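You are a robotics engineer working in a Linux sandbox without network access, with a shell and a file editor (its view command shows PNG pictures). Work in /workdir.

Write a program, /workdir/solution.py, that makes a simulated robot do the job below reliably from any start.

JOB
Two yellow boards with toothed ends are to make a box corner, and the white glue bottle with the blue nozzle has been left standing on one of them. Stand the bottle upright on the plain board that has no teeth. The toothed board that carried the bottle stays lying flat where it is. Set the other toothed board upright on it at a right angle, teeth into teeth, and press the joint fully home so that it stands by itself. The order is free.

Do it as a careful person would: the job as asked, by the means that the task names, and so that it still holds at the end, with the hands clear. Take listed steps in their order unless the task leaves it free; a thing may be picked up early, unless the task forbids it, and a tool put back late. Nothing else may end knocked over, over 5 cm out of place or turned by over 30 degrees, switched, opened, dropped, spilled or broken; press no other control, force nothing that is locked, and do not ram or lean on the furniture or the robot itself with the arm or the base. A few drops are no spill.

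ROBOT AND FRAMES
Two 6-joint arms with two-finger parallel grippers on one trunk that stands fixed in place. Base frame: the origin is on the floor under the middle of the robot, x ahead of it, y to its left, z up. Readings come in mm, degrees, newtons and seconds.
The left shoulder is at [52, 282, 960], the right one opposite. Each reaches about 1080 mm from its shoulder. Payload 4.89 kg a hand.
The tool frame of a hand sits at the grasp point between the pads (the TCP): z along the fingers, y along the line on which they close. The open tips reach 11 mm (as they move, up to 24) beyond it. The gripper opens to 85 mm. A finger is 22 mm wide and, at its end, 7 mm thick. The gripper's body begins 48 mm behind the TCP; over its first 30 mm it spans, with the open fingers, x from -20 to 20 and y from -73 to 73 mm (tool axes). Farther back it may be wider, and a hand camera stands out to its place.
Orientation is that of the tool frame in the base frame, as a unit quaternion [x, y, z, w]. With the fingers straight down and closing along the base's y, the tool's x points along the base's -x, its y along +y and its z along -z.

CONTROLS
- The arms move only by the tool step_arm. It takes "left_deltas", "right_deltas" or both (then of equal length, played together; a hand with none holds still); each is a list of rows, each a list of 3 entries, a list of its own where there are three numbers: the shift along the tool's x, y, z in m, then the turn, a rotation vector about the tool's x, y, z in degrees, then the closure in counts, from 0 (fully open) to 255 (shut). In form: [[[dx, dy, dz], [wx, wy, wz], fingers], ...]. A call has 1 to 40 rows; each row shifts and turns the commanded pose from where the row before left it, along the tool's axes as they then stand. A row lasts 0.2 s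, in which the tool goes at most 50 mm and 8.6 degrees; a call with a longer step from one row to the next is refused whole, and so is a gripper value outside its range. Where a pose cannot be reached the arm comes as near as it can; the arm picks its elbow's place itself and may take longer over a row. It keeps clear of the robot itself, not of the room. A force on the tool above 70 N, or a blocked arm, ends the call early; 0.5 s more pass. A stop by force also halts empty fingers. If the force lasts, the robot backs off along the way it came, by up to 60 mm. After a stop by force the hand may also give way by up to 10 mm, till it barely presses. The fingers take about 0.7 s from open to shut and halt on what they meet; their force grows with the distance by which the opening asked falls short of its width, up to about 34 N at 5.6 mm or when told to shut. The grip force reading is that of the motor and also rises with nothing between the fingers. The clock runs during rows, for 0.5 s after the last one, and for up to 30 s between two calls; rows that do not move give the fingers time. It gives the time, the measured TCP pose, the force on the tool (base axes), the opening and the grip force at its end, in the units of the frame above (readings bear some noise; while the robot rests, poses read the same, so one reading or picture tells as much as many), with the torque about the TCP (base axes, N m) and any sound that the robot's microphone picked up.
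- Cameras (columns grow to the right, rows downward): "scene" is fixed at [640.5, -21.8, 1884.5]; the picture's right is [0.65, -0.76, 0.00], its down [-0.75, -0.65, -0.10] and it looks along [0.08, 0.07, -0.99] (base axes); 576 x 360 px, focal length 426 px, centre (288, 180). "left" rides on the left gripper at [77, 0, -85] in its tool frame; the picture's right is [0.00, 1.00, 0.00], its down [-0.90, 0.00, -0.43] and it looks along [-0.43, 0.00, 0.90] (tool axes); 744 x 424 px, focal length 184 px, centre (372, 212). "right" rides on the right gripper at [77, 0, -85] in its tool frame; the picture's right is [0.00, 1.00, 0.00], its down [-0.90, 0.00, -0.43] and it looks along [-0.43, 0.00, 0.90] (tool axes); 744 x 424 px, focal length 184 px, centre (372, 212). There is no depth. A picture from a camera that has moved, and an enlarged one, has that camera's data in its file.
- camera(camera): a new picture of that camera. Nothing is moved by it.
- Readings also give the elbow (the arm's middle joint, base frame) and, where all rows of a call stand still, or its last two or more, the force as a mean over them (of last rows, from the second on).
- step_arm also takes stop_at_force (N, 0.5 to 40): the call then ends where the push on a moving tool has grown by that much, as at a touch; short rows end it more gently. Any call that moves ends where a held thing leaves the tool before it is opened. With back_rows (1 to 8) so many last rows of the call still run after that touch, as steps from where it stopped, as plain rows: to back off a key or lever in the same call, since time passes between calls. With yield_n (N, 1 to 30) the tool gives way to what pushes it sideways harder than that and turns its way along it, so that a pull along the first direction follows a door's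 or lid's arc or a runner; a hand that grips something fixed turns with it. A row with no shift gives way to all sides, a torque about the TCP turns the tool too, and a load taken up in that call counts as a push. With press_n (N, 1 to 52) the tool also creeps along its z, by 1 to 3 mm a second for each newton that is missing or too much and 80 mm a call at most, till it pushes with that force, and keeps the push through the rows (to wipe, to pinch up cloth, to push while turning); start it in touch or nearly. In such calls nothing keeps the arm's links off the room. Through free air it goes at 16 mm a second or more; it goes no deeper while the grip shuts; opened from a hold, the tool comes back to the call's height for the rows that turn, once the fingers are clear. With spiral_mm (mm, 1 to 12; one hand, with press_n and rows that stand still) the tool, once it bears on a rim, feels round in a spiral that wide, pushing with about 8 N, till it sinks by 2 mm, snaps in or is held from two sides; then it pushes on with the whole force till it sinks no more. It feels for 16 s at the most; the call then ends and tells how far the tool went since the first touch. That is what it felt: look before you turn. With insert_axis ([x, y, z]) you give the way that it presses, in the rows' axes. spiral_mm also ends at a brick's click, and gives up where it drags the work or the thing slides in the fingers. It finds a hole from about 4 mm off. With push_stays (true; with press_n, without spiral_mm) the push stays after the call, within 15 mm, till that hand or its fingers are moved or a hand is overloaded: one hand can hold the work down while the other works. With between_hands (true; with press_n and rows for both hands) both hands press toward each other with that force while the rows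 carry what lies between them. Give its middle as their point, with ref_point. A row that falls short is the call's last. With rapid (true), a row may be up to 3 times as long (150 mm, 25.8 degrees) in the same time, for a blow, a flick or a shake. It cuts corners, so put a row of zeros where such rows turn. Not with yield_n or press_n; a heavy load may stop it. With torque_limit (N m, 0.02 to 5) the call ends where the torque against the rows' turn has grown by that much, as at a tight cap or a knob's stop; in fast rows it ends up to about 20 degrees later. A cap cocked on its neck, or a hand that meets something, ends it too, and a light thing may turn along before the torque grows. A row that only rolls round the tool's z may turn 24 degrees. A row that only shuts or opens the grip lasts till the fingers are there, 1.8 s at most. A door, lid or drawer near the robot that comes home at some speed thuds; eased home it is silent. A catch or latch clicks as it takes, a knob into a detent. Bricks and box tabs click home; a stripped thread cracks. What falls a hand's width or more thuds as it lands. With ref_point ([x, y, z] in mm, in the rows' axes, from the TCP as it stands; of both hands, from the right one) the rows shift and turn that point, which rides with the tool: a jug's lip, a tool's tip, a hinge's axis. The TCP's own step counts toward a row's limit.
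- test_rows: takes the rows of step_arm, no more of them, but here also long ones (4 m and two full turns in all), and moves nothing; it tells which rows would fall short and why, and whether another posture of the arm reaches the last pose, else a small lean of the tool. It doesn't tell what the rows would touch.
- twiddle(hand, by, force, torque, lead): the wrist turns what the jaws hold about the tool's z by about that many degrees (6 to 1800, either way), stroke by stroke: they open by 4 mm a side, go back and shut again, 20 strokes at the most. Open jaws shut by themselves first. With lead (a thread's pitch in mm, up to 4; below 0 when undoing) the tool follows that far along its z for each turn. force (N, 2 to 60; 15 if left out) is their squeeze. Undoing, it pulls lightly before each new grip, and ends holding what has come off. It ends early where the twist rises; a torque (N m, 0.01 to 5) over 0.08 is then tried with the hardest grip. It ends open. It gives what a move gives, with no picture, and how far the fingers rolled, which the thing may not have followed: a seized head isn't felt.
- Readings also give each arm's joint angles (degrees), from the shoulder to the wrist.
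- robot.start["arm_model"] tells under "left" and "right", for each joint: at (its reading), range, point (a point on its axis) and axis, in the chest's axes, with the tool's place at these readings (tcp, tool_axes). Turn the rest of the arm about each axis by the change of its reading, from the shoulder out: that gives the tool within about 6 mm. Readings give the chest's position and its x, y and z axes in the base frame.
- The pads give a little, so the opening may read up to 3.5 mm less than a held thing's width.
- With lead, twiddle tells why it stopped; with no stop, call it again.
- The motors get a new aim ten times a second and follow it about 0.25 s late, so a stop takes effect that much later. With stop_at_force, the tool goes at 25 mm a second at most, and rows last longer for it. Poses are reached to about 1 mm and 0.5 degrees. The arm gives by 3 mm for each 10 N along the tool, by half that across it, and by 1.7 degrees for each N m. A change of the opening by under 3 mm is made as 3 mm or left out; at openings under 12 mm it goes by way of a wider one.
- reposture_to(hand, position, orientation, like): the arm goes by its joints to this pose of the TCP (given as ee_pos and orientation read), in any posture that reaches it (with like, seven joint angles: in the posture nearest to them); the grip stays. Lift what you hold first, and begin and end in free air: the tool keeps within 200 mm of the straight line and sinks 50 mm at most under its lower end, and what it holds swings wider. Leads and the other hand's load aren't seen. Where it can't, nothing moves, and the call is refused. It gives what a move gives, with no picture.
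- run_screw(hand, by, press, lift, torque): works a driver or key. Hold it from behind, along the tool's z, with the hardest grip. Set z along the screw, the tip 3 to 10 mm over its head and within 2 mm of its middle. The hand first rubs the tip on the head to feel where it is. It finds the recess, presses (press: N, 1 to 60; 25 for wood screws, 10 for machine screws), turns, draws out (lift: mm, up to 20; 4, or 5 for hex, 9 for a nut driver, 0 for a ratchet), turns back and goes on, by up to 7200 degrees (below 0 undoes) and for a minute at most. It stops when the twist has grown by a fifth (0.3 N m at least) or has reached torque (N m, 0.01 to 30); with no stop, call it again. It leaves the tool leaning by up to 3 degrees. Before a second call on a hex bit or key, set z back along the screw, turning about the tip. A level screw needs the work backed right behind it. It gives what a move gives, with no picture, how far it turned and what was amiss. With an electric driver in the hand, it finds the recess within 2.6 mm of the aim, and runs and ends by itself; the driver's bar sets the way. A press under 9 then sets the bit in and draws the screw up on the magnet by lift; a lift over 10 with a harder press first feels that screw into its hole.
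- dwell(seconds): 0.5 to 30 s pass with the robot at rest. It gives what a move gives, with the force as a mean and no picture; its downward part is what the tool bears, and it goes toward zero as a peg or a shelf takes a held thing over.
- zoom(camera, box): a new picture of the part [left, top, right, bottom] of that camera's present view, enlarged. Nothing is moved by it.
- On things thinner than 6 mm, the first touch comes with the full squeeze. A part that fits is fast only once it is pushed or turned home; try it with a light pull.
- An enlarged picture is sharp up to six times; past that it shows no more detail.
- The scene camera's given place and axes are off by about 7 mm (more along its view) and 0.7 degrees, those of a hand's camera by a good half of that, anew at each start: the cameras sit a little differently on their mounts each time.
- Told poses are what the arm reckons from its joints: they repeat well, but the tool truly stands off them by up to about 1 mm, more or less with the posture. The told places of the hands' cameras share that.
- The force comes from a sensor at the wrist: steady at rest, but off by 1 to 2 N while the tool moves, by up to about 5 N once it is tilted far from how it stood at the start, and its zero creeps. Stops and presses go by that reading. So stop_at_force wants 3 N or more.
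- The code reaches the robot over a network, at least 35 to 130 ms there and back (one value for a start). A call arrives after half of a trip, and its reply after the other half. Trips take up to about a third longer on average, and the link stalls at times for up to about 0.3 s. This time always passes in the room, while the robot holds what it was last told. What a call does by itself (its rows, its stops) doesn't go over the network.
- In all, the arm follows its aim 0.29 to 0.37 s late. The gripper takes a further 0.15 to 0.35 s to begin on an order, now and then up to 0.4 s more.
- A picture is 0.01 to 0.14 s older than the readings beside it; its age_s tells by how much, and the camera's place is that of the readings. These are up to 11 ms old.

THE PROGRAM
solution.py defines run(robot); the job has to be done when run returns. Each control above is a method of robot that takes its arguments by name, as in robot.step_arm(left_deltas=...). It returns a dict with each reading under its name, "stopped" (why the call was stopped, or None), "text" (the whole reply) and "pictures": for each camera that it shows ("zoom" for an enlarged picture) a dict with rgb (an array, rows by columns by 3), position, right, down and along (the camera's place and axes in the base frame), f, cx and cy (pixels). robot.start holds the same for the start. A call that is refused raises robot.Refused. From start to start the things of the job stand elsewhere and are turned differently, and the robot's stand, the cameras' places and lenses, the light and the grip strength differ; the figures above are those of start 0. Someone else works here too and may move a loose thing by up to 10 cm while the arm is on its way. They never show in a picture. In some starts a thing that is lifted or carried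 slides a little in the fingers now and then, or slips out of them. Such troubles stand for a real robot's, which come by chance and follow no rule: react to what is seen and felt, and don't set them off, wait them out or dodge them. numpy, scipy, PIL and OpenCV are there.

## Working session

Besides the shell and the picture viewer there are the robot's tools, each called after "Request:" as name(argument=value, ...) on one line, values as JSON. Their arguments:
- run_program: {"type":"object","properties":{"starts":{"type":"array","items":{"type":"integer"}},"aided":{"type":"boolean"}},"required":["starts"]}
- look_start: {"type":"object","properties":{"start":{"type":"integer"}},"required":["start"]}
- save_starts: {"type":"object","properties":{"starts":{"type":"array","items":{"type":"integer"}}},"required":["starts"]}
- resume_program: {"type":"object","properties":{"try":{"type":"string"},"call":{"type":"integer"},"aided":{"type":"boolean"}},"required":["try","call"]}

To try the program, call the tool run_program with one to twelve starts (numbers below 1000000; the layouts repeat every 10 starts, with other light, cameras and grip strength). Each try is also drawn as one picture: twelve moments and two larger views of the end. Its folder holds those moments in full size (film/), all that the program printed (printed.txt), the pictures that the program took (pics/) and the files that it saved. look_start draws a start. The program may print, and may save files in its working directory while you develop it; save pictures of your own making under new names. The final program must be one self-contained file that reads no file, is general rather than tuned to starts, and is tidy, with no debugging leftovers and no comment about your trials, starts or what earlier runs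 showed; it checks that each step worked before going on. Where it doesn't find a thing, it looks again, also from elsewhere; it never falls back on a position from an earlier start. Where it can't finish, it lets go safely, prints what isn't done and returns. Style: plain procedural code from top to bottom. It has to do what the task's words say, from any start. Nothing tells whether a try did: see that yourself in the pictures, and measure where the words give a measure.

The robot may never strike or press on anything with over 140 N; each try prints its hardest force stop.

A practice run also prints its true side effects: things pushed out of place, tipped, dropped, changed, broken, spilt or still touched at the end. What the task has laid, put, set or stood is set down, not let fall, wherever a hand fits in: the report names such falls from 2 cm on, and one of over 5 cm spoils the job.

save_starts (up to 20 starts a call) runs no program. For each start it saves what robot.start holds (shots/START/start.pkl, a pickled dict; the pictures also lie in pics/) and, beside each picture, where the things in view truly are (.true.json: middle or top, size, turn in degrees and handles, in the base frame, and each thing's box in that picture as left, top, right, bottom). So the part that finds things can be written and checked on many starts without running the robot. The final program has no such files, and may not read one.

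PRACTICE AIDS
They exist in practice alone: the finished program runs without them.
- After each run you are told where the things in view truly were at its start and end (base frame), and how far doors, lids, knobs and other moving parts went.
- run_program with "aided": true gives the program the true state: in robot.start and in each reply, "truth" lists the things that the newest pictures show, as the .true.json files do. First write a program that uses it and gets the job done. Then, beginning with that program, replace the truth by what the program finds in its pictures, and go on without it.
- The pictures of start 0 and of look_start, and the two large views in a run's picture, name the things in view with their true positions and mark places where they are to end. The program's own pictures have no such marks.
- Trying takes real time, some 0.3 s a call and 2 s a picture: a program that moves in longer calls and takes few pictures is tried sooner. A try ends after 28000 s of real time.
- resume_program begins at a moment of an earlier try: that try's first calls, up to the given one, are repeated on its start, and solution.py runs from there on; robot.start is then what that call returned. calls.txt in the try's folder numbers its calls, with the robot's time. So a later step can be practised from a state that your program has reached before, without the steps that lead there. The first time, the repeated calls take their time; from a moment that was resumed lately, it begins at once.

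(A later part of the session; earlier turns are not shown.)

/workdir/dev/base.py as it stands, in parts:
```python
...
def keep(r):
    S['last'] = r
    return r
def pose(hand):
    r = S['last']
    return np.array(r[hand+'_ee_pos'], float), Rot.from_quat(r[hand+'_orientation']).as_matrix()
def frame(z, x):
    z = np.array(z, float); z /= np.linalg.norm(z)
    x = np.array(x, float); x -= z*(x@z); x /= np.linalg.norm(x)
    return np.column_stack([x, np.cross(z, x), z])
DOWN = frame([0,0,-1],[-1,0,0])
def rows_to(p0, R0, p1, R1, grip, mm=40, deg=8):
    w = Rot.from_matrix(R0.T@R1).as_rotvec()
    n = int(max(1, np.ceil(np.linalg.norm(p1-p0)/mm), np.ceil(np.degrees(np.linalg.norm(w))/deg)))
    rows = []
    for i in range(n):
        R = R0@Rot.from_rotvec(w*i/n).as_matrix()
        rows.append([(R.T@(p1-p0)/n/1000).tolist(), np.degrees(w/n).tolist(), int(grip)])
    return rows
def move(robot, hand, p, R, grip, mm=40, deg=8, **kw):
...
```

Request:
run_program(starts=[0], aided=true)

```text
start 0: the program ran to its end; ended at 11 s after 13 calls; force stops 0; side effects: none; picture: runs/002_start0/film.png
truly, at the start (base frame, mm): glue bottle middle [710.0, 30.0, 976.0], turned -90.0 degrees; uncut blank middle [760.0, 303.0, 879.0], turned 12.0 degrees; yellow pine side board middle [697.0, -10.0, 879.0], turned -90.0 degrees
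truly, at the end (base frame, mm): glue bottle middle [710.0, 30.0, 976.0], turned -90.0 degrees; uncut blank middle [760.0, 303.0, 879.0], turned 12.0 degrees; yellow pine side board middle [697.0, -10.0, 879.0], turned -90.0 degrees; yellow pine end board middle [865.0, -233.0, 879.0], turned 90.0 degrees
, 'left_ft_force', 'left_ft_torque', 'left_gripper_width', 'left_grasp_force', 'left_joint angles', 'left_elbow', 'right_ee_pos', 'right_orientation', 'right_ft_force', 'right_ft_torque', 'right_gripper_width', 'right_grasp_force', 'right_joint angles', 'right_elbow', "right joints allow a turn about the tool's z of", 'chest position', 'chest axes', 'truth', 'pictures'])
[{'name': 'glue bottle', 'centre': [710.0, 30.0, 976.0], 'size': [66.0, 42.0, 175.0], 'yaw': -90.0, 'tilt': 0, 'foot_top_z': [889.0, 1064.0]}, {'name': 'uncut blank', 'centre': [760.0, 303.0, 879.0], 'size': [205.0, 165.0, 19.0], 'yaw': 12.0, 'tilt': 0, 'foot_top_z': [870.0, 889.0]}, {'name': 'yellow pine side board', 'centre': [697.0, -10.0, 879.0], 'size': [205.0, 165.0, 19.0], 'yaw': -90.0, 'tilt': 0, 'foot_top_z': [870.0, 889.0]}, {'name': 'yellow pine end board', 'centre': [865.0, -233.0, 879.0], 'size': [19.0, 165.0, 205.0], 'yaw': 90.0, 'tilt': 90, 'foot_top_z': [870.0, 889.0]}]
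taken dict_keys(['stopped', 'text', 'taken', 'truth', 'pictures'])
{'zoom': {'position': array([ 722.1, -191.6, 1133.7]), 'right': array([ 8.0e-04,  1.0e+00, -1.1e-03]), 'down': array([ 9.033e-01, -2.000e-04,  4.290e-01]), 'along': array([ 0.429 , -0.0013, -0.9033]), 'f': 339.7, 'cx': 372.0, 'cy': 206.5, 'age_s': 0.029, 'rgb': (424, 744, 3)}}
move right [ 760 -130  950] -> [ 760.6 -130.2  949.8] ang 0.11 F [0.3, -0.2, -0.3] T [0.03, 0.04, 0.01] w 85.2 None t 4.2 [12.3, 38.9, 0.0, 65.6, 104.5, 90.1, 12.3]
{'zoom': {'position': array([ 682.9, -131. , 1033.8]), 'right': array([ 5.0e-04,  1.0e+00, -1.3e-03]), 'down': array([0.9029, 0.    , 0.4298]), 'along': array([ 0.4298, -0.0014, -0.9029]), 'f': 1105.6, 'cx': 372.0, 'cy': 794.0, 'age_s': 0.038, 'rgb': (424, 744, 3)}}
{'zoom': {'position': array([ 682.9, -131. , 1033.8]), 'right': array([ 5.0e-04,  1.0e+00, -1.1e-03]), 'down': array([0.9029, 0.    , 0.4299]), 'along': array([ 0.4299, -0.0012, -0.9029]), 'f': 312.5, 'cx': 372.0, 'cy': 359.6, 'age_s': 0.014, 'rgb': (424, 744, 3)}}
move right [ 760 -300 1100] -> [ 759.9 -299.8 1100. ] ang 0.11 F [-0.3, -0.3, 0.4] T [0.05, -0.03, -0.01] w 85.2 None t 6.5 [-1.1, 28.9, 0.0, 59.7, 88.6, 89.9, -1.1]
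move left [ 760  200 1150] -> [ 759.9  200.1 1149.8] ang 0.16 F [1.3, 0.3, 0.3] T [-0.04, 0.2, -0.01] w 85.2 None t 8.7 [6.9, 34.0, 0.0, 44.3, 78.2, 90.0, 6.9]
move left [ 730   30 1150] -> [ 730.1   29.9 1150.1] ang 0.11 F [0.8, 0.8, 0.6] T [-0.11, 0.14, -0.03] w 85.2 None t 10.6 [20.3, 43.3, 0.0, 28.4, 71.7, 90.1, 20.3]
```

```bash
cd /workdir/runs/002_start0; ls . pics film; cat calls.txt | cut -c1-200; cat printed.txt | cut -c1-600 | head -50
```

```text
.:
calls.txt
film
film.png
pics
printed.txt
solution.py

film:
00_0s.png
01_0s.png
02_0s.png
03_6s.png
04_6s.png
05_6s.png
06_6s.png
07_6s.png
08_6s.png
09_11s.png
10_11s.png
11_11s.png

pics:
000_left.json
000_left.png
000_right.json
000_right.png
000_scene.json
000_scene.png
001_zoom.json
001_zoom.png
003_right.json
003_right.png
004_zoom.json
004_zoom.png
006_right.json
006_right.png
007_zoom.json
007_zoom.png
008_zoom.json
008_zoom.png
012_left.json
012_left.png
014_left.json
014_left.png
1 0.1 s zoom
2 2.5 s step_arm
3 2.5 s camera
4 2.6 s zoom
5 4.2 s step_arm
6 4.3 s camera
7 4.4 s zoom
8 4.5 s zoom
9 6.5 s step_arm
10 8.7 s step_arm
11 8.8 s camera
12 10.6 s step_arm
13 10.7 s camera
[{'name': 'glue bottle', 'centre': [710.0, 30.0, 976.0], 'size': [66.0, 42.0, 175.0], 'yaw': -90.0, 'tilt': 0, 'foot_top_z': [889.0, 1064.0]}, {'name': 'uncut blank', 'centre': [760.0, 303.0, 879.0], 'size': [205.0, 165.0, 19.0], 'yaw': 12.0, 'tilt': 0, 'foot_top_z': [870.0, 889.0]}, {'name': 'yellow pine side board', 'centre': [697.0, -10.0, 879.0], 'size': [205.0, 165.0, 19.0], 'yaw': -90.0, 'tilt': 0, 'foot_top_z': [870.0, 889.0]}]
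['Refused', 'start']
2.40 times; it has an f, cx and cy of its own
dict_keys(['stopped', 'text', '2.40 times; it has an f, cx and cy of its own', 'truth', 'pictures'])
{'zoom': {'position': array([ 640.5,  -21.8, 1884.5]), 'right': array([ 0.6544, -0.7561,  0.    ]), 'down': array([-0.7521, -0.6509, -0.1033]), 'along': array([ 0.0781,  0.0676, -0.9947]), 'f': 1021.1, 'cx': 100.8, 'cy': 144.0, 'age_s': 0.036, 'rgb': (360, 576, 3)}}
move right [ 800 -190 1050] -> [ 799.8 -190.5 1049.6] ang 0.11 F [-0.8, -0.1, -0.3] T [0.0, -0.12, 0.01] w 85.2 None t 2.5 [7.3, 39.7, 0.0, 49.5, 89.1, 90.0, 7.3]
time_s: 2.5
left_ee_pos: [497.1, 259.1, 1186.7]
left_orientation: [0.0, 1.0, 0.0, 0.0]
left_ft_force: [0.4, 0.3, -0.4]
left_ft_torque: [-0.03, 0.07, -0.01]
left_gripper_width: 85.2
left_grasp_force: 0.0
left_joint angles: [3.5, -5.9, 0.0, 89.1, 83.3, 90.0, 3.5]
left_elbow: [15.9, 415.9, 1382.9]
right_ee_pos: [799.8, -190.5, 1049.6]
right_orientation: [0.0, 1.0, 0.0, -0.001]
right_ft_force: [-0.8, -0.1, -0.3]
right_ft_torque: [0.0, -0.12, 0.01]
right_gripper_width: 85.2
right_grasp_force: 0.1
right_joint angles: [7.3, 39.7, 0.0, 49.5, 89.1, 90.0, 7.3]
right_elbow: [328.9, -379.1, 1286.9]
right joints allow a turn about the tool's z of: [160.0, -180.0]
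chest position: [0.1, -0.0, 960.0]
chest axes: [[1.0, 0.0001, 0.0], [-0.0001, 1.0, 0.0], [0.0, 0.0, 1.0]]
dict_keys(['stopped', 'text', 'time_s', 'left_ee_pos', 'left_orientation', 'left_ft_force', 'left_ft_torque', 'left_gripper_width', 'left_grasp_force', 'left_joint angles', 'left_elbow', 'right_ee_pos', 'right_orientation', 'right_ft_force', 'right_ft_torque', 'right_gripper_width', 'right_grasp_force', 'right_joint angles', 'right_elbow', "right joints allow a turn about the tool's z of", 'chest position', 'chest axes', 'truth', 'pictures'])
[{'name': 'glue bottle', 'centre': [710.0, 30.0, 976.0], 'size': [66.0, 42.0, 175.0], 'yaw': -90.0, 'tilt': 0, 'foot_top_z': [889.0, 1064.0]}, {'name': 'uncut blank', 'centre': [760.0, 303.0, 879.0], 'size': [205.0, 165.0, 19.0], 'yaw': 12.0, 'tilt': 0, 'foot_top_z': [870.0, 889.0]}, {'name': 'yellow pine side board', 'centre': [697.0, -10.0, 879.0], 'size': [205.0, 165.0, 19.0], 'yaw': -90.0, 'tilt': 0, 'foot_top_z': [870.0, 889.0]}, {'name': 'yellow pine end board', 'centre': [865.0, -233.0, 879.0], 'size': [19.0, 165.0, 205.0], 'yaw': 90.0, 'tilt': 90, 'foot_top_z': [870.0, 889.0]}]
taken dict_keys(['stopped', 'text', 'taken', 'truth', 'pictures'])
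{'zoom': {'position': array([ 722.1, -191.6, 1133.7]), 'right': array([ 8.0e-04,  1.0e+00, -1.1e-03]), 'down': array([ 9.033e-01, -2.000e-04,  4.290e-01]), 'along': array([ 0.429 , -0.0013, -0.9033]), 'f': 339.7, 'cx': 372.0, 'cy': 206.5, 'age_s': 0.029, 'rgb': (424, 744, 3)}}
move right [ 760 -130  950] -> [ 760.6 -130.2  949.8] ang 0.11 F [0.3, -0.2, -0.3] T [0.03, 0.04, 0.01] w 85.2 None t 4.2 [12.3, 38.9, 0.0, 65.6, 104.5, 90.1, 12.3]
{'zoom': {'position': array([ 682.9, -131. , 1033.8]), 'right': array([ 5.0e-04,  1.0e+00, -1.3e-03]), 'down': array([0.9029, 0.    , 0.4298]), 'along': array([ 0.4298, -0.0014, -0.9029]), 'f': 1105.6, 'cx': 372.0, 'cy': 794.0, 'age_s': 0.038, 'rgb': (424, 744, 3)}}
{'zoom': {'position': array([ 682.9, -131. , 1033.8]), 'right': array([ 5.0e-04,  1.0e+00, -1.1e-03]), 'down': array([0.9029, 0.    , 0.4299]), 'along': array([ 0.4299, -0.0012, -0.9029]), 'f': 312.5, 'cx': 372.0, 'cy': 359.6, 'age_s': 0.014, 'rgb': (424, 744, 3)}}
move right [ 760 -300 1100] -> [ 759.9 -299.8 1100. ] ang 0.11 F [-0.3, -0.3, 0.4] T [0.05, -0.03, -0.01] w 85.2 None t 6.5 [-1.1, 28.9, 0.0, 59.7, 88.6, 89.9, -1.1]
move left [ 760  200 1150] -> [ 759.9  200.1 1149.8] ang 0.16 F [1.3, 0.3, 0.3] T [-0.04, 0.2, -0.01] w 85.2 None t 8.7 [6.9, 34.0, 0.0, 44.3, 78.2, 90.0, 6.9]
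move left [ 730   30 1150] -> [ 730.1   29.9 1150.1] ang 0.11 F [0.8, 0.8, 0.6] T [-0.11, 0.14, -0.03] w 85.2 None t 10.6 [20.3, 43.3, 0.0, 28.4, 71.7, 90.1, 20.3]
```

```bash
cd /workdir; cat > dev/mont.py <<'EOF'
import sys, cv2, numpy as np
out, cols = sys.argv[1], int(sys.argv[2])
ims=[cv2.imread(f) for f in sys.argv[3:]]
h=max(i.shape[0] for i in ims); w=max(i.shape[1] for i in ims)
T=[]
for f,i in zip(sys.argv[3:],ims):
    c=np.zeros((h,w,3),np.uint8); c[:i.shape[0],:i.shape[1]]=i
    cv2.putText(c,'/'.join(f.split('/')[-3:])[-40:],(5,15),0,0.5,(0,0,255),1); T.append(c)
while len(T)%cols: T.append(T[0]*0)
cv2.imwrite(out,np.vstack([np.hstack(T[k:k+cols]) for k in range(0,len(T),cols)]))
EOF
P=runs/002_start0/pics; python3 dev/mont.py m.png 2 $P/001_zoom.png $P/003_right.png $P/004_zoom.png $P/006_right.png $P/007_zoom.png $P/008_zoom.png $P/012_left.png $P/014_left.png
```

```text
(no output)
```

View /workdir/m.png

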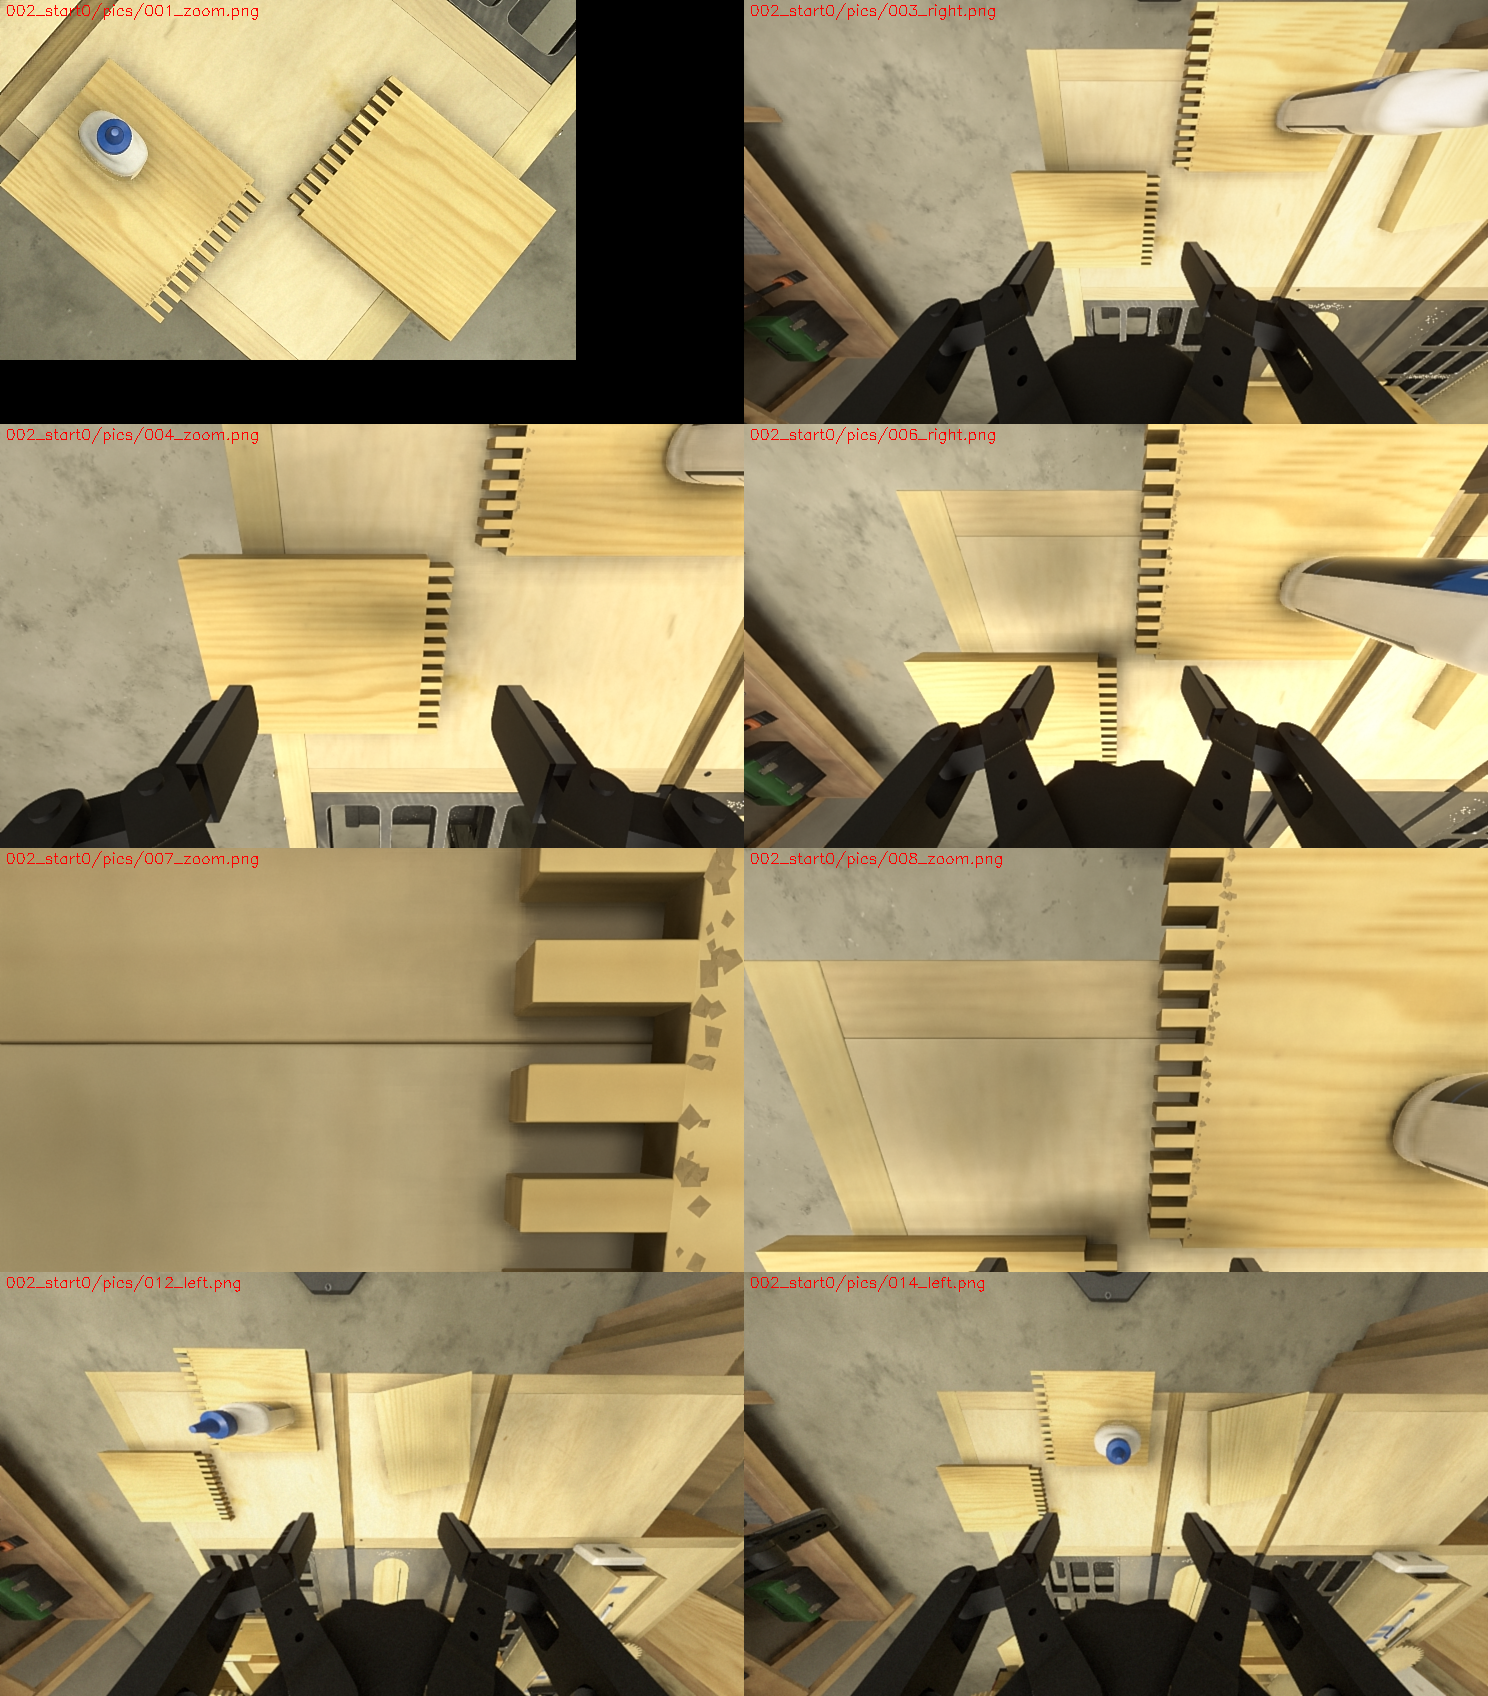

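```bash
cd /workdir; cat > dev/u.py <<'EOF'
import json, cv2, numpy as np
def load(path):
    p=json.load(open(path[:-4]+'.json'))
    for k in ('position','right','down','along'): p[k]=np.array(p[k])
    p['rgb']=cv2.imread(path)[:,:,::-1].copy()
    return p
def proj(p,X):
    d=np.asarray(X,float)-p['position']
    z=d@p['along']
    return np.stack([p['cx']+p['f']*(d@p['right'])/z,p['cy']+p['f']*(d@p['down'])/z],-1)
def ortho(p,x0,x1,y0,y1,z,s):
    xs=np.arange(x1,x0,-s); ys=np.arange(y1,y0,-s)
    X,Y=np.meshgrid(xs,ys,indexing='ij')
    uv=proj(p,np.stack([X,Y,X*0+z],-1)).astype(np.float32)-0.5
    return cv2.remap(p['rgb'],uv[...,0],uv[...,1],cv2.INTER_CUBIC)
EOF
python3 -c "
import sys; sys.path.insert(0,'dev')
from u import *
p=load('runs/002_start0/pics/007_zoom.png')
xs=np.arange(645,705,0.02)
for y in (-108,-103,-98):
    uv=proj(p,np.stack([xs,xs*0+y,xs*0+889],-1)).astype(np.float32)-0.5
    v=cv2.remap(p['rgb'].astype(np.float32),uv[None,:,0],uv[None,:,1],cv2.INTER_CUBIC)[0].sum(1)
    g=np.gradient(cv2.GaussianBlur(v[None],(0,0),6)[0])
    pk=[(round(xs[i],2),round(g[i],1)) for i in range(1,len(g)-1) if abs(g[i])>2 and abs(g[i])>=abs(g[i-1]) and abs(g[i])>abs(g[i+1])]
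    print([(float(a),round(float(b),1)) for a,b in pk])
a=ortho(load('runs/002_start0/pics/008_zoom.png'),600,800,-140,-60,889,0.2)
b=ortho(load('runs/002_start0/pics/004_zoom.png'),770,970,-190,-110,889,0.2)
cv2.imwrite('m.png',np.hstack([a,b])[:,:,::-1])
"

```

```text
[(656.78, 34.3), (658.96, -18.3), (659.64, -2.4), (665.26, 15.3), (671.26, -18.8), (671.66, -2.1), (675.18, -4.7), (675.52, 6.3), (677.54, 12.4), (683.58, -18.7), (689.14, -5.2), (689.84, 15.8), (695.86, -15.5), (700.12, -6.2), (700.56, -10.9)]
[(656.8, 34.3), (658.96, -19.7), (659.56, -2.3), (659.86, -2.0), (665.26, 15.3), (671.26, -19.6), (675.16, -4.9), (675.52, 6.4), (677.54, 13.1), (683.58, -19.6), (689.16, -6.3), (689.82, 16.9), (695.86, -16.3), (700.14, -7.0), (700.56, -10.2)]
[(656.8, 34.5), (658.96, -20.1), (659.58, -2.3), (665.22, 25.2), (671.28, -20.0), (672.38, -2.7), (677.48, 23.6), (683.6, -21.7), (689.26, 4.8), (689.84, 18.2), (695.92, -24.9), (700.58, -5.2)]
```

View /workdir/m.png

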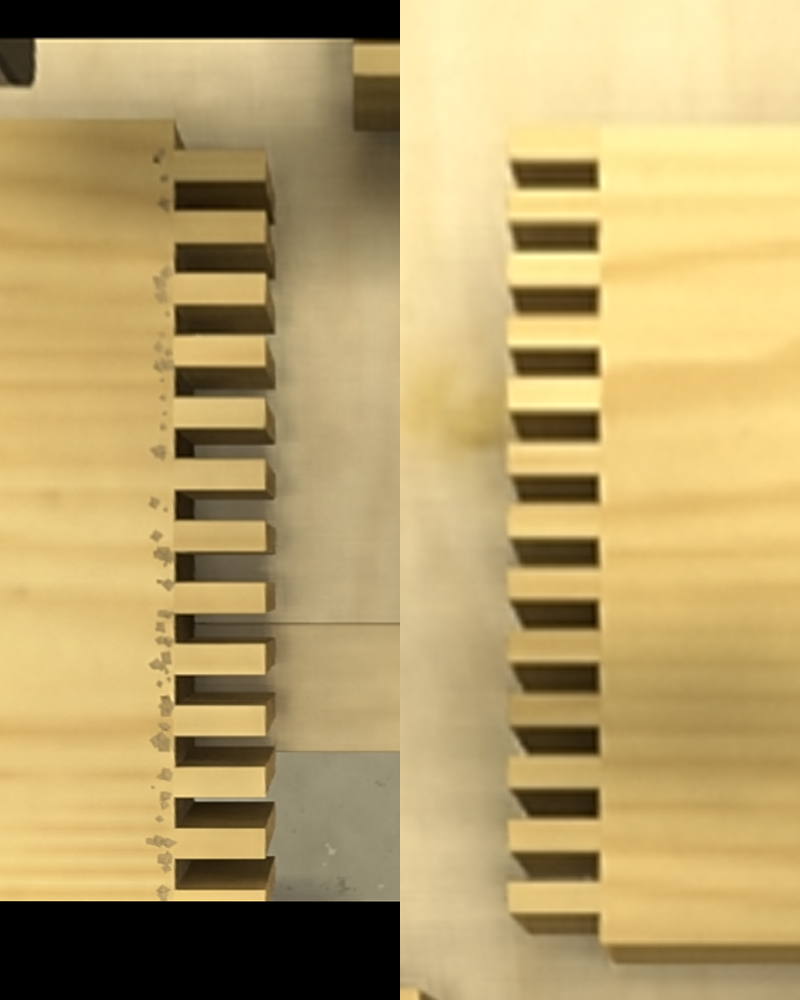

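```bash
cd /workdir; cat dev/base.py > solution.py; cat >> solution.py <<'EOF'
def hold(robot, hand, grip, n=1, **kw):
    r = keep(robot.step_arm(**{hand+'_deltas': [[[0,0,0],[0,0,0],grip]]*n}, **kw))
    print('hold', hand, r[hand+'_ee_pos'], 'F', r[hand+'_ft_force'], 'T', r[hand+'_ft_torque'], 'w', r[hand+'_gripper_width'], r[hand+'_grasp_force'], r['stopped'], r['time_s'])
    return r
def run(robot):
    keep(robot.start)
    # bottle
    a = np.radians(-30); t = np.radians(30)
    out = np.array([np.cos(a), np.sin(a), 0])
    z = out*np.sin(t) + np.array([0,0,-np.cos(t)])
    RB = frame(z, -out)
    RS = frame(out, [0,0,1])
    cap = np.array([710,30,1020.])
    move(robot,'left',[540,130,1100],RS,0)
    move(robot,'left',cap-out*110+[0,0,-60],RS,0)
    robot.camera(camera='left')
    robot.zoom(camera='left', box=[186,100,558,312])
    move(robot,'left',[540,130,1150],RS,0)
    move(robot,'left',cap-z*100,RB,0)
    robot.camera(camera='left')
    move(robot,'left',cap,RB,0, mm=20)
    robot.camera(camera='left')
    hold(robot,'left',255)
    robot.camera(camera='left')
    move(robot,'left',cap+[0,0,12],RB,255, mm=10)
    hold(robot,'left',255,3)
    move(robot,'left',[760,303,1032],RB,255, mm=20)
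    robot.camera(camera='left')
    r = move(robot,'left',[760,303,1012],RB,255, mm=3, stop_at_force=4); print(r['text'])
    hold(robot,'left',0)
    move(robot,'left',np.array([760,303,1020])-z*100,RB,0, mm=30)
    robot.camera(camera='left')
    # board
    RG = frame([0,1,0],[-1,0,0])
    p0,R0 = pose('right')
    print(robot.test_rows(right_deltas=rows_to(p0,R0,np.array([865,-420,1000.]),RG,0))['text'])
    move(robot,'right',[865,-420,1000],RG,0)
    robot.camera(camera='right')
    move(robot,'right',[865,-400,879.5],RG,0)
    robot.camera(camera='right')
    move(robot,'right',[865,-305,879.5],RG,0,mm=15,stop_at_force=5)
    robot.camera(camera='right')
    robot.camera(camera='scene')
    hold(robot,'right',255)
    hold(robot,'right',255,3)
    robot.camera(camera='right')
    move(robot,'right',[865,-305,920],RG,255,mm=15)
    hold(robot,'right',255,3)
    robot.camera(camera='right')
    move(robot,'right',[800,-200,1120],DOWN,255,mm=25,deg=5)
    r = hold(robot,'right',255,3)
    print(r['truth'])
    move(robot,'right',[697,-104,889+175+8],DOWN,255,mm=25,deg=5)
    robot.camera(camera='right')
    RV = frame([0,-1,-1],[0,-1,1])
    move(robot,'left',[697,120,1100],RV,0)
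    move(robot,'left',[697,40,930],RV,0)
    robot.camera(camera='left')
    r = robot.zoom(camera='left', box=[272,70,472,184])
    print(r['truth'])
EOF
```

```text
(no output)
```

Request:
run_program(starts=[0], aided=true)

```text
start 0: the program ran to its end; ended at 63 s after 41 calls; force stops 0; side effects: pine end is still touched; picture: runs/003_start0/film.png
truly, at the start (base frame, mm): glue bottle middle [710.0, 30.0, 976.0], turned -90.0 degrees; uncut blank middle [760.0, 303.0, 879.0], turned 12.0 degrees; yellow pine side board middle [697.0, -10.0, 879.0], turned -90.0 degrees
truly, at the end (base frame, mm): glue bottle middle [761.0, 302.0, 976.0], turned -76.0 degrees; uncut blank middle [760.0, 303.0, 879.0], turned 12.0 degrees; yellow pine side board middle [687.0, -8.0, 879.0], turned -93.0 degrees; yellow pine end board middle [701.0, -107.0, 991.0], turned -90.0 degrees
 [-0.48, 0.06, -0.15] w 85.2 None t 39.1 [-18.5, 79.0, 0.0, 20.2, 8.7, 18.4, -90.4]
hold right [865.9, -318.1, 879.7] F [1.4, -24.5, 6.3] T [-0.9, 0.07, -0.05] w 18.8 33.9 None 41.3
hold right [865.7, -318.1, 879.5] F [-0.7, -25.8, 6.9] T [-0.51, -0.05, -0.36] w 18.8 33.6 None 42.7
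move right [ 865 -305  920] -> [ 864.9 -292.8  920.7] ang 0.89 F [-1.1, -0.4, -0.7] T [-0.73, 0.07, -0.12] w 18.8 None t 44.9 [-17.5, 78.6, 0.0, 15.3, 1.7, 18.0, -91.8]
hold right [863.3, -291.8, 920.6] F [-0.5, -0.2, -0.6] T [-0.79, 0.06, -0.08] w 18.8 33.6 None 47.2
move right [ 800 -200 1120] -> [ 798.3 -199.5 1119.1] ang 0.5 F [-0.1, 0.2, -4.1] T [-0.03, -0.03, -0.01] w 18.8 None t 52.0 [6.5, 39.8, 0.0, 39.3, 79.4, 89.6, 6.4]
hold right [800.1, -199.5, 1119.2] F [-0.2, 0.3, -4.7] T [-0.03, -0.02, -0.01] w 18.8 33.9 None 54.3
[{'name': 'glue bottle', 'centre': [761.0, 302.0, 976.0], 'size': [66.0, 42.0, 175.0], 'yaw': -76.0, 'tilt': 0, 'foot_top_z': [889.0, 1064.0]}, {'name': 'uncut blank', 'centre': [760.0, 303.0, 879.0], 'size': [205.0, 165.0, 19.0], 'yaw': 12.0, 'tilt': 0, 'foot_top_z': [870.0, 889.0]}, {'name': 'yellow pine side board', 'centre': [694.0, -11.0, 879.0], 'size': [205.0, 165.0, 19.0], 'yaw': -92.0, 'tilt': 0, 'foot_top_z': [870.0, 889.0]}, {'name': 'yellow pine end board', 'centre': [801.0, -200.0, 1033.0], 'size': [19.0, 165.0, 205.0], 'yaw': -90.0, 'tilt': 2, 'foot_top_z': [928.0, 1138.0]}]
move right [ 697 -104 1072] -> [ 698.5 -105.4 1076.8] ang 1.47 F [5.2, -3.0, 6.1] T [-0.53, -0.34, -0.06] w 18.8 None t 56.3 [15.8, 28.9, 0.0, 63.3, 93.0, 91.1, 15.9]
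move left [ 697  120 1100] -> [ 697.8  120.  1099. ] ang 0.33 F [0.6, -0.6, -0.7] T [0.01, 0.03, -0.13] w 85.2 None t 60.8 [-0.4, 21.2, 0.0, 81.2, 102.1, 45.3, 89.6]
move left [697  40 930] -> [696.7  40.4 930.5] ang 0.12 F [0.7, 0.3, -0.7] T [-0.08, 0.03, -0.15] w 85.2 None t 62.5 [6.6, 33.6, 0.0, 91.2, 131.3, 45.4, 99.1]
[{'name': 'glue bottle', 'centre': [761.0, 302.0, 976.0], 'size': [66.0, 42.0, 175.0], 'yaw': -76.0, 'tilt': 0, 'foot_top_z': [889.0, 1064.0]}, {'name': 'uncut blank', 'centre': [760.0, 303.0, 879.0], 'size': [205.0, 165.0, 19.0], 'yaw': 12.0, 'tilt': 0, 'foot_top_z': [870.0, 889.0]}, {'name': 'yellow pine side board', 'centre': [687.0, -8.0, 879.0], 'size': [205.0, 165.0, 19.0], 'yaw': -93.0, 'tilt': 0, 'foot_top_z': [870.0, 889.0]}, {'name': 'yellow pine end board', 'centre': [701.0, -107.0, 991.0], 'size': [19.0, 165.0, 205.0], 'yaw': -90.0, 'tilt': 3, 'foot_top_z': [884.0, 1098.0]}]
```

```bash
cd /workdir/runs/003_start0; cat printed.txt | cut -c1-260 | grep -v "^\[{" | grep -v "^left_\|^right_\|^chest"; ls pics | grep png | tr '\n' ' '
```

```text
move left [ 540  130 1100] -> [ 538.3  133.5 1102.6] ang 4.97 F [-1.1, -1.0, 0.3] T [0.04, -0.04, 0.25] w 85.2 None t 4.8 [4.3, 17.0, 0.0, 139.1, 244.6, 61.4, 175.4]
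move left [614.7  85.  960. ] -> [ 579.3  107.9 1026.1] ang 4.35 F [-1.7, -1.3, 0.8] T [0.05, 0.0, 0.34] w 85.2 None t 6.1 [9.2, 34.1, 0.0, 131.5, 254.1, 67.8, 175.5]
move left [ 540  130 1150] -> [ 556.2  121.1 1098.1] ang 4.51 F [-1.9, -1.7, 0.6] T [0.06, 0.0, 0.37] w 85.2 None t 7.7 [7.9, 19.3, 0.0, 135.7, 243.0, 67.1, 175.2]
move left [ 666.7   55.  1106.6] -> [ 667.    54.7 1107.3] ang 0.3 F [-0.1, -0.4, 0.3] T [0.09, -0.01, 0.03] w 85.2 None t 13.2 [18.0, 14.5, 0.0, 91.0, 135.2, 83.9, -10.3]
move left [ 710.   30. 1020.] -> [ 709.6   30.6 1020.1] ang 0.25 F [0.7, -0.7, 0.9] T [0.14, 0.1, 0.01] w 85.2 None t 15.3 [18.9, 24.9, 0.0, 90.0, 144.6, 84.3, -9.5]
hold left [709.4, 30.9, 1021.8] F [0.2, -0.4, 3.8] T [0.13, 0.02, 0.01] w 45.2 33.3 None 17.7
move left [ 710.   30. 1032.] -> [ 710.6   29.7 1030. ] ang 0.44 F [-0.3, -0.6, -1.1] T [0.09, 0.0, 0.02] w 35.6 stopped in row 2 (left hand): the held thing left the tool; the commanded pose is now the measured one t 18.9 [19.1, 24.7, 0.0, 88.5, 142.3, 84.8, 
hold left [710.7, 29.6, 1030.0] F [-0.2, -0.7, 0.2] T [0.12, -0.01, 0.04] w 35.6 33.7 None 20.3
move left [ 760  303 1032] -> [ 759.9  303.7 1031.9] ang 0.12 F [0.4, 0.2, -2.6] T [0.04, 0.01, -0.04] w 35.2 None t 23.9 [-7.7, 18.5, 0.0, 96.0, 139.1, 72.1, -33.7]
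move left [ 760  303 1012] -> [ 759.9  303.1 1030.4] ang 0.12 F [1.0, -0.1, -1.8] T [0.08, 0.11, -0.03] w 35.2 stopped in row 3 (left hand): the force on the tool changed by as much as was asked; the commanded pose now lies on the row's line, as far along as t
time_s: 25.2
left joints allow a turn about the tool's z of: [140.0, -200.0]
stopped in row 3 (left hand): the force on the tool changed by as much as was asked; the commanded pose now lies on the row's line, as far along as the tool got
hold left [759.2, 303.8, 1030.8] F [0.8, -0.1, 0.8] T [0.09, 0.12, -0.04] w 85.2 0.0 None 27.4
move left [ 716.7  328.  1106.6] -> [ 716.7  327.5 1105.6] ang 0.12 F [0.7, -0.1, 0.1] T [0.07, 0.06, -0.03] w 85.2 None t 28.9 [-10.8, 9.0, 0.0, 96.5, 129.2, 70.8, -36.7]
right hand would fall short: row 12 (row 12: the arm is stretched; short by 17.0 mm and 3.0 degrees; no clear posture reaches the last pose from here; it does with the tool turned by [11.0, 0.0, -11.0] degrees about the base axes)
move right [ 865 -420 1000] -> [ 851.8 -411.8 1007.1] ang 3.67 F [-1.2, -0.4, 3.2] T [-0.44, 0.08, -0.16] w 85.2 None t 32.5 [-25.8, 74.5, 0.0, 8.5, 1.5, 25.8, -82.3]
move right [ 865.  -400.   879.5] -> [ 860.3 -401.5  911.3] ang 1.16 F [-1.2, -0.2, 3.6] T [-0.54, 0.07, -0.16] w 85.2 None t 34.2 [-24.9, 83.6, 0.0, 5.2, 1.6, 24.8, -87.5]
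move right [ 865.  -305.   879.5] -> [ 864.5 -304.9  879.2] ang 0.23 F [-0.8, -1.3, 2.6] T [-0.48, 0.06, -0.15] w 85.2 None t 39.1 [-18.5, 79.0, 0.0, 20.2, 8.7, 18.4, -90.4]
hold right [865.9, -318.1, 879.7] F [1.4, -24.5, 6.3] T [-0.9, 0.07, -0.05] w 18.8 33.9 None 41.3
hold right [865.7, -318.1, 879.5] F [-0.7, -25.8, 6.9] T [-0.51, -0.05, -0.36] w 18.8 33.6 None 42.7
move right [ 865 -305  920] -> [ 864.9 -292.8  920.7] ang 0.89 F [-1.1, -0.4, -0.7] T [-0.73, 0.07, -0.12] w 18.8 None t 44.9 [-17.5, 78.6, 0.0, 15.3, 1.7, 18.0, -91.8]
hold right [863.3, -291.8, 920.6] F [-0.5, -0.2, -0.6] T [-0.79, 0.06, -0.08] w 18.8 33.6 None 47.2
move right [ 800 -200 1120] -> [ 798.3 -199.5 1119.1] ang 0.5 F [-0.1, 0.2, -4.1] T [-0.03, -0.03, -0.01] w 18.8 None t 52.0 [6.5, 39.8, 0.0, 39.3, 79.4, 89.6, 6.4]
hold right [800.1, -199.5, 1119.2] F [-0.2, 0.3, -4.7] T [-0.03, -0.02, -0.01] w 18.8 33.9 None 54.3
move right [ 697 -104 1072] -> [ 698.5 -105.4 1076.8] ang 1.47 F [5.2, -3.0, 6.1] T [-0.53, -0.34, -0.06] w 18.8 None t 56.3 [15.8, 28.9, 0.0, 63.3, 93.0, 91.1, 15.9]
move left [ 697  120 1100] -> [ 697.8  120.  1099. ] ang 0.33 F [0.6, -0.6, -0.7] T [0.01, 0.03, -0.13] w 85.2 None t 60.8 [-0.4, 21.2, 0.0, 81.2, 102.1, 45.3, 89.6]
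move left [697  40 930] -> [696.7  40.4 930.5] ang 0.12 F [0.7, 0.3, -0.7] T [-0.08, 0.03, -0.15] w 85.2 None t 62.5 [6.6, 33.6, 0.0, 91.2, 131.3, 45.4, 99.1]
000_left.png 000_right.png 000_scene.png 004_left.png 005_zoom.png 009_left.png 011_left.png 013_left.png 018_left.png 023_left.png 027_right.png 030_right.png 032_right.png 034_scene.png 037_right.png 041_right.png 046_right.png 050_left.png 051_zoom.png 
```

View /workdir/runs/003_start0/film.png

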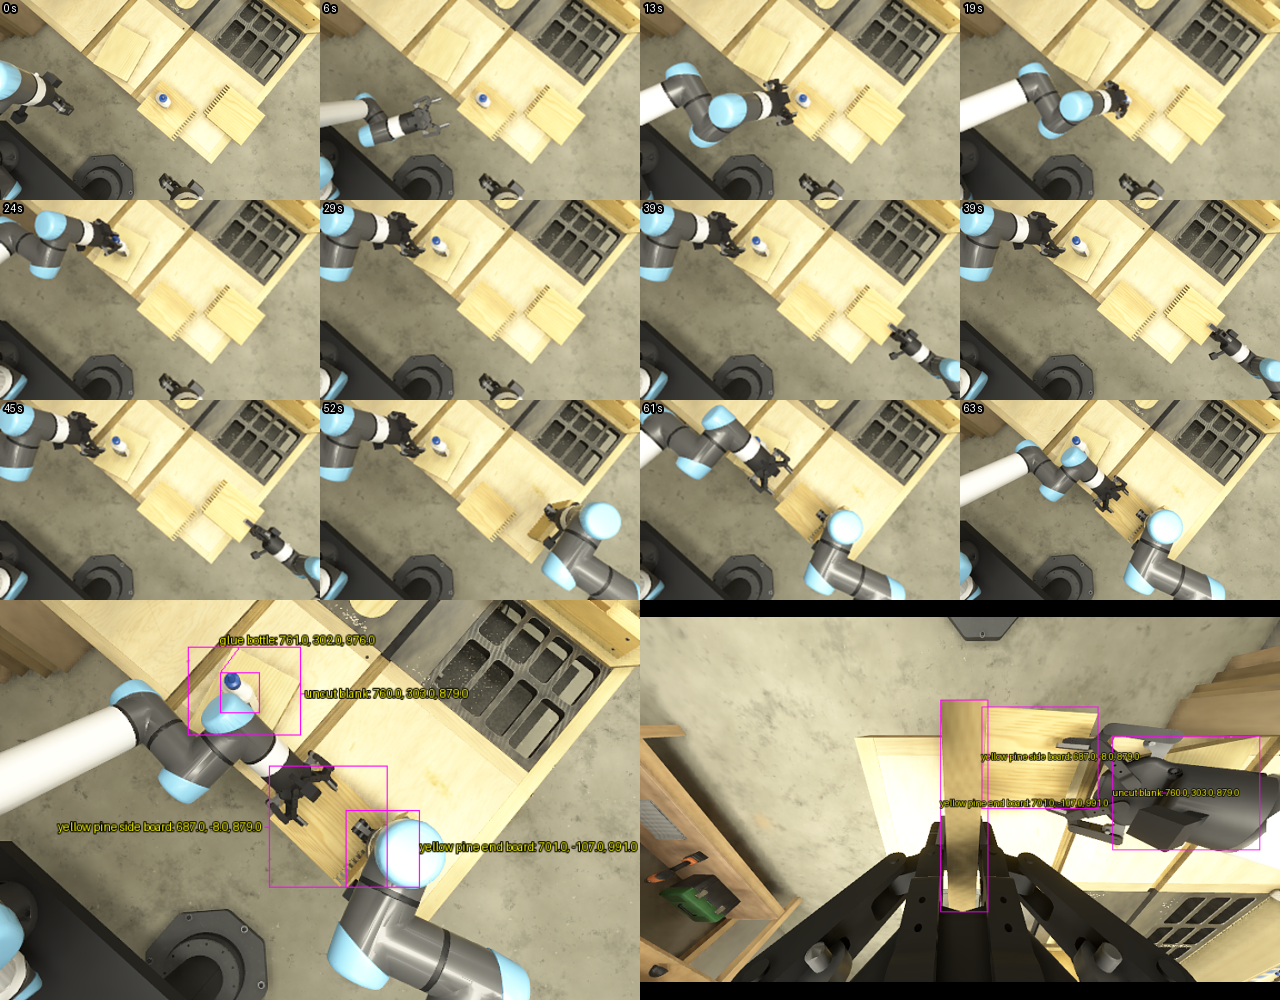

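```bash
cd /workdir; P=runs/003_start0/pics; python3 dev/mont.py m.png 2 $P/005_zoom.png $P/009_left.png $P/011_left.png $P/018_left.png $P/030_right.png $P/032_right.png $P/050_left.png $P/051_zoom.png
```

```text
(no output)
```

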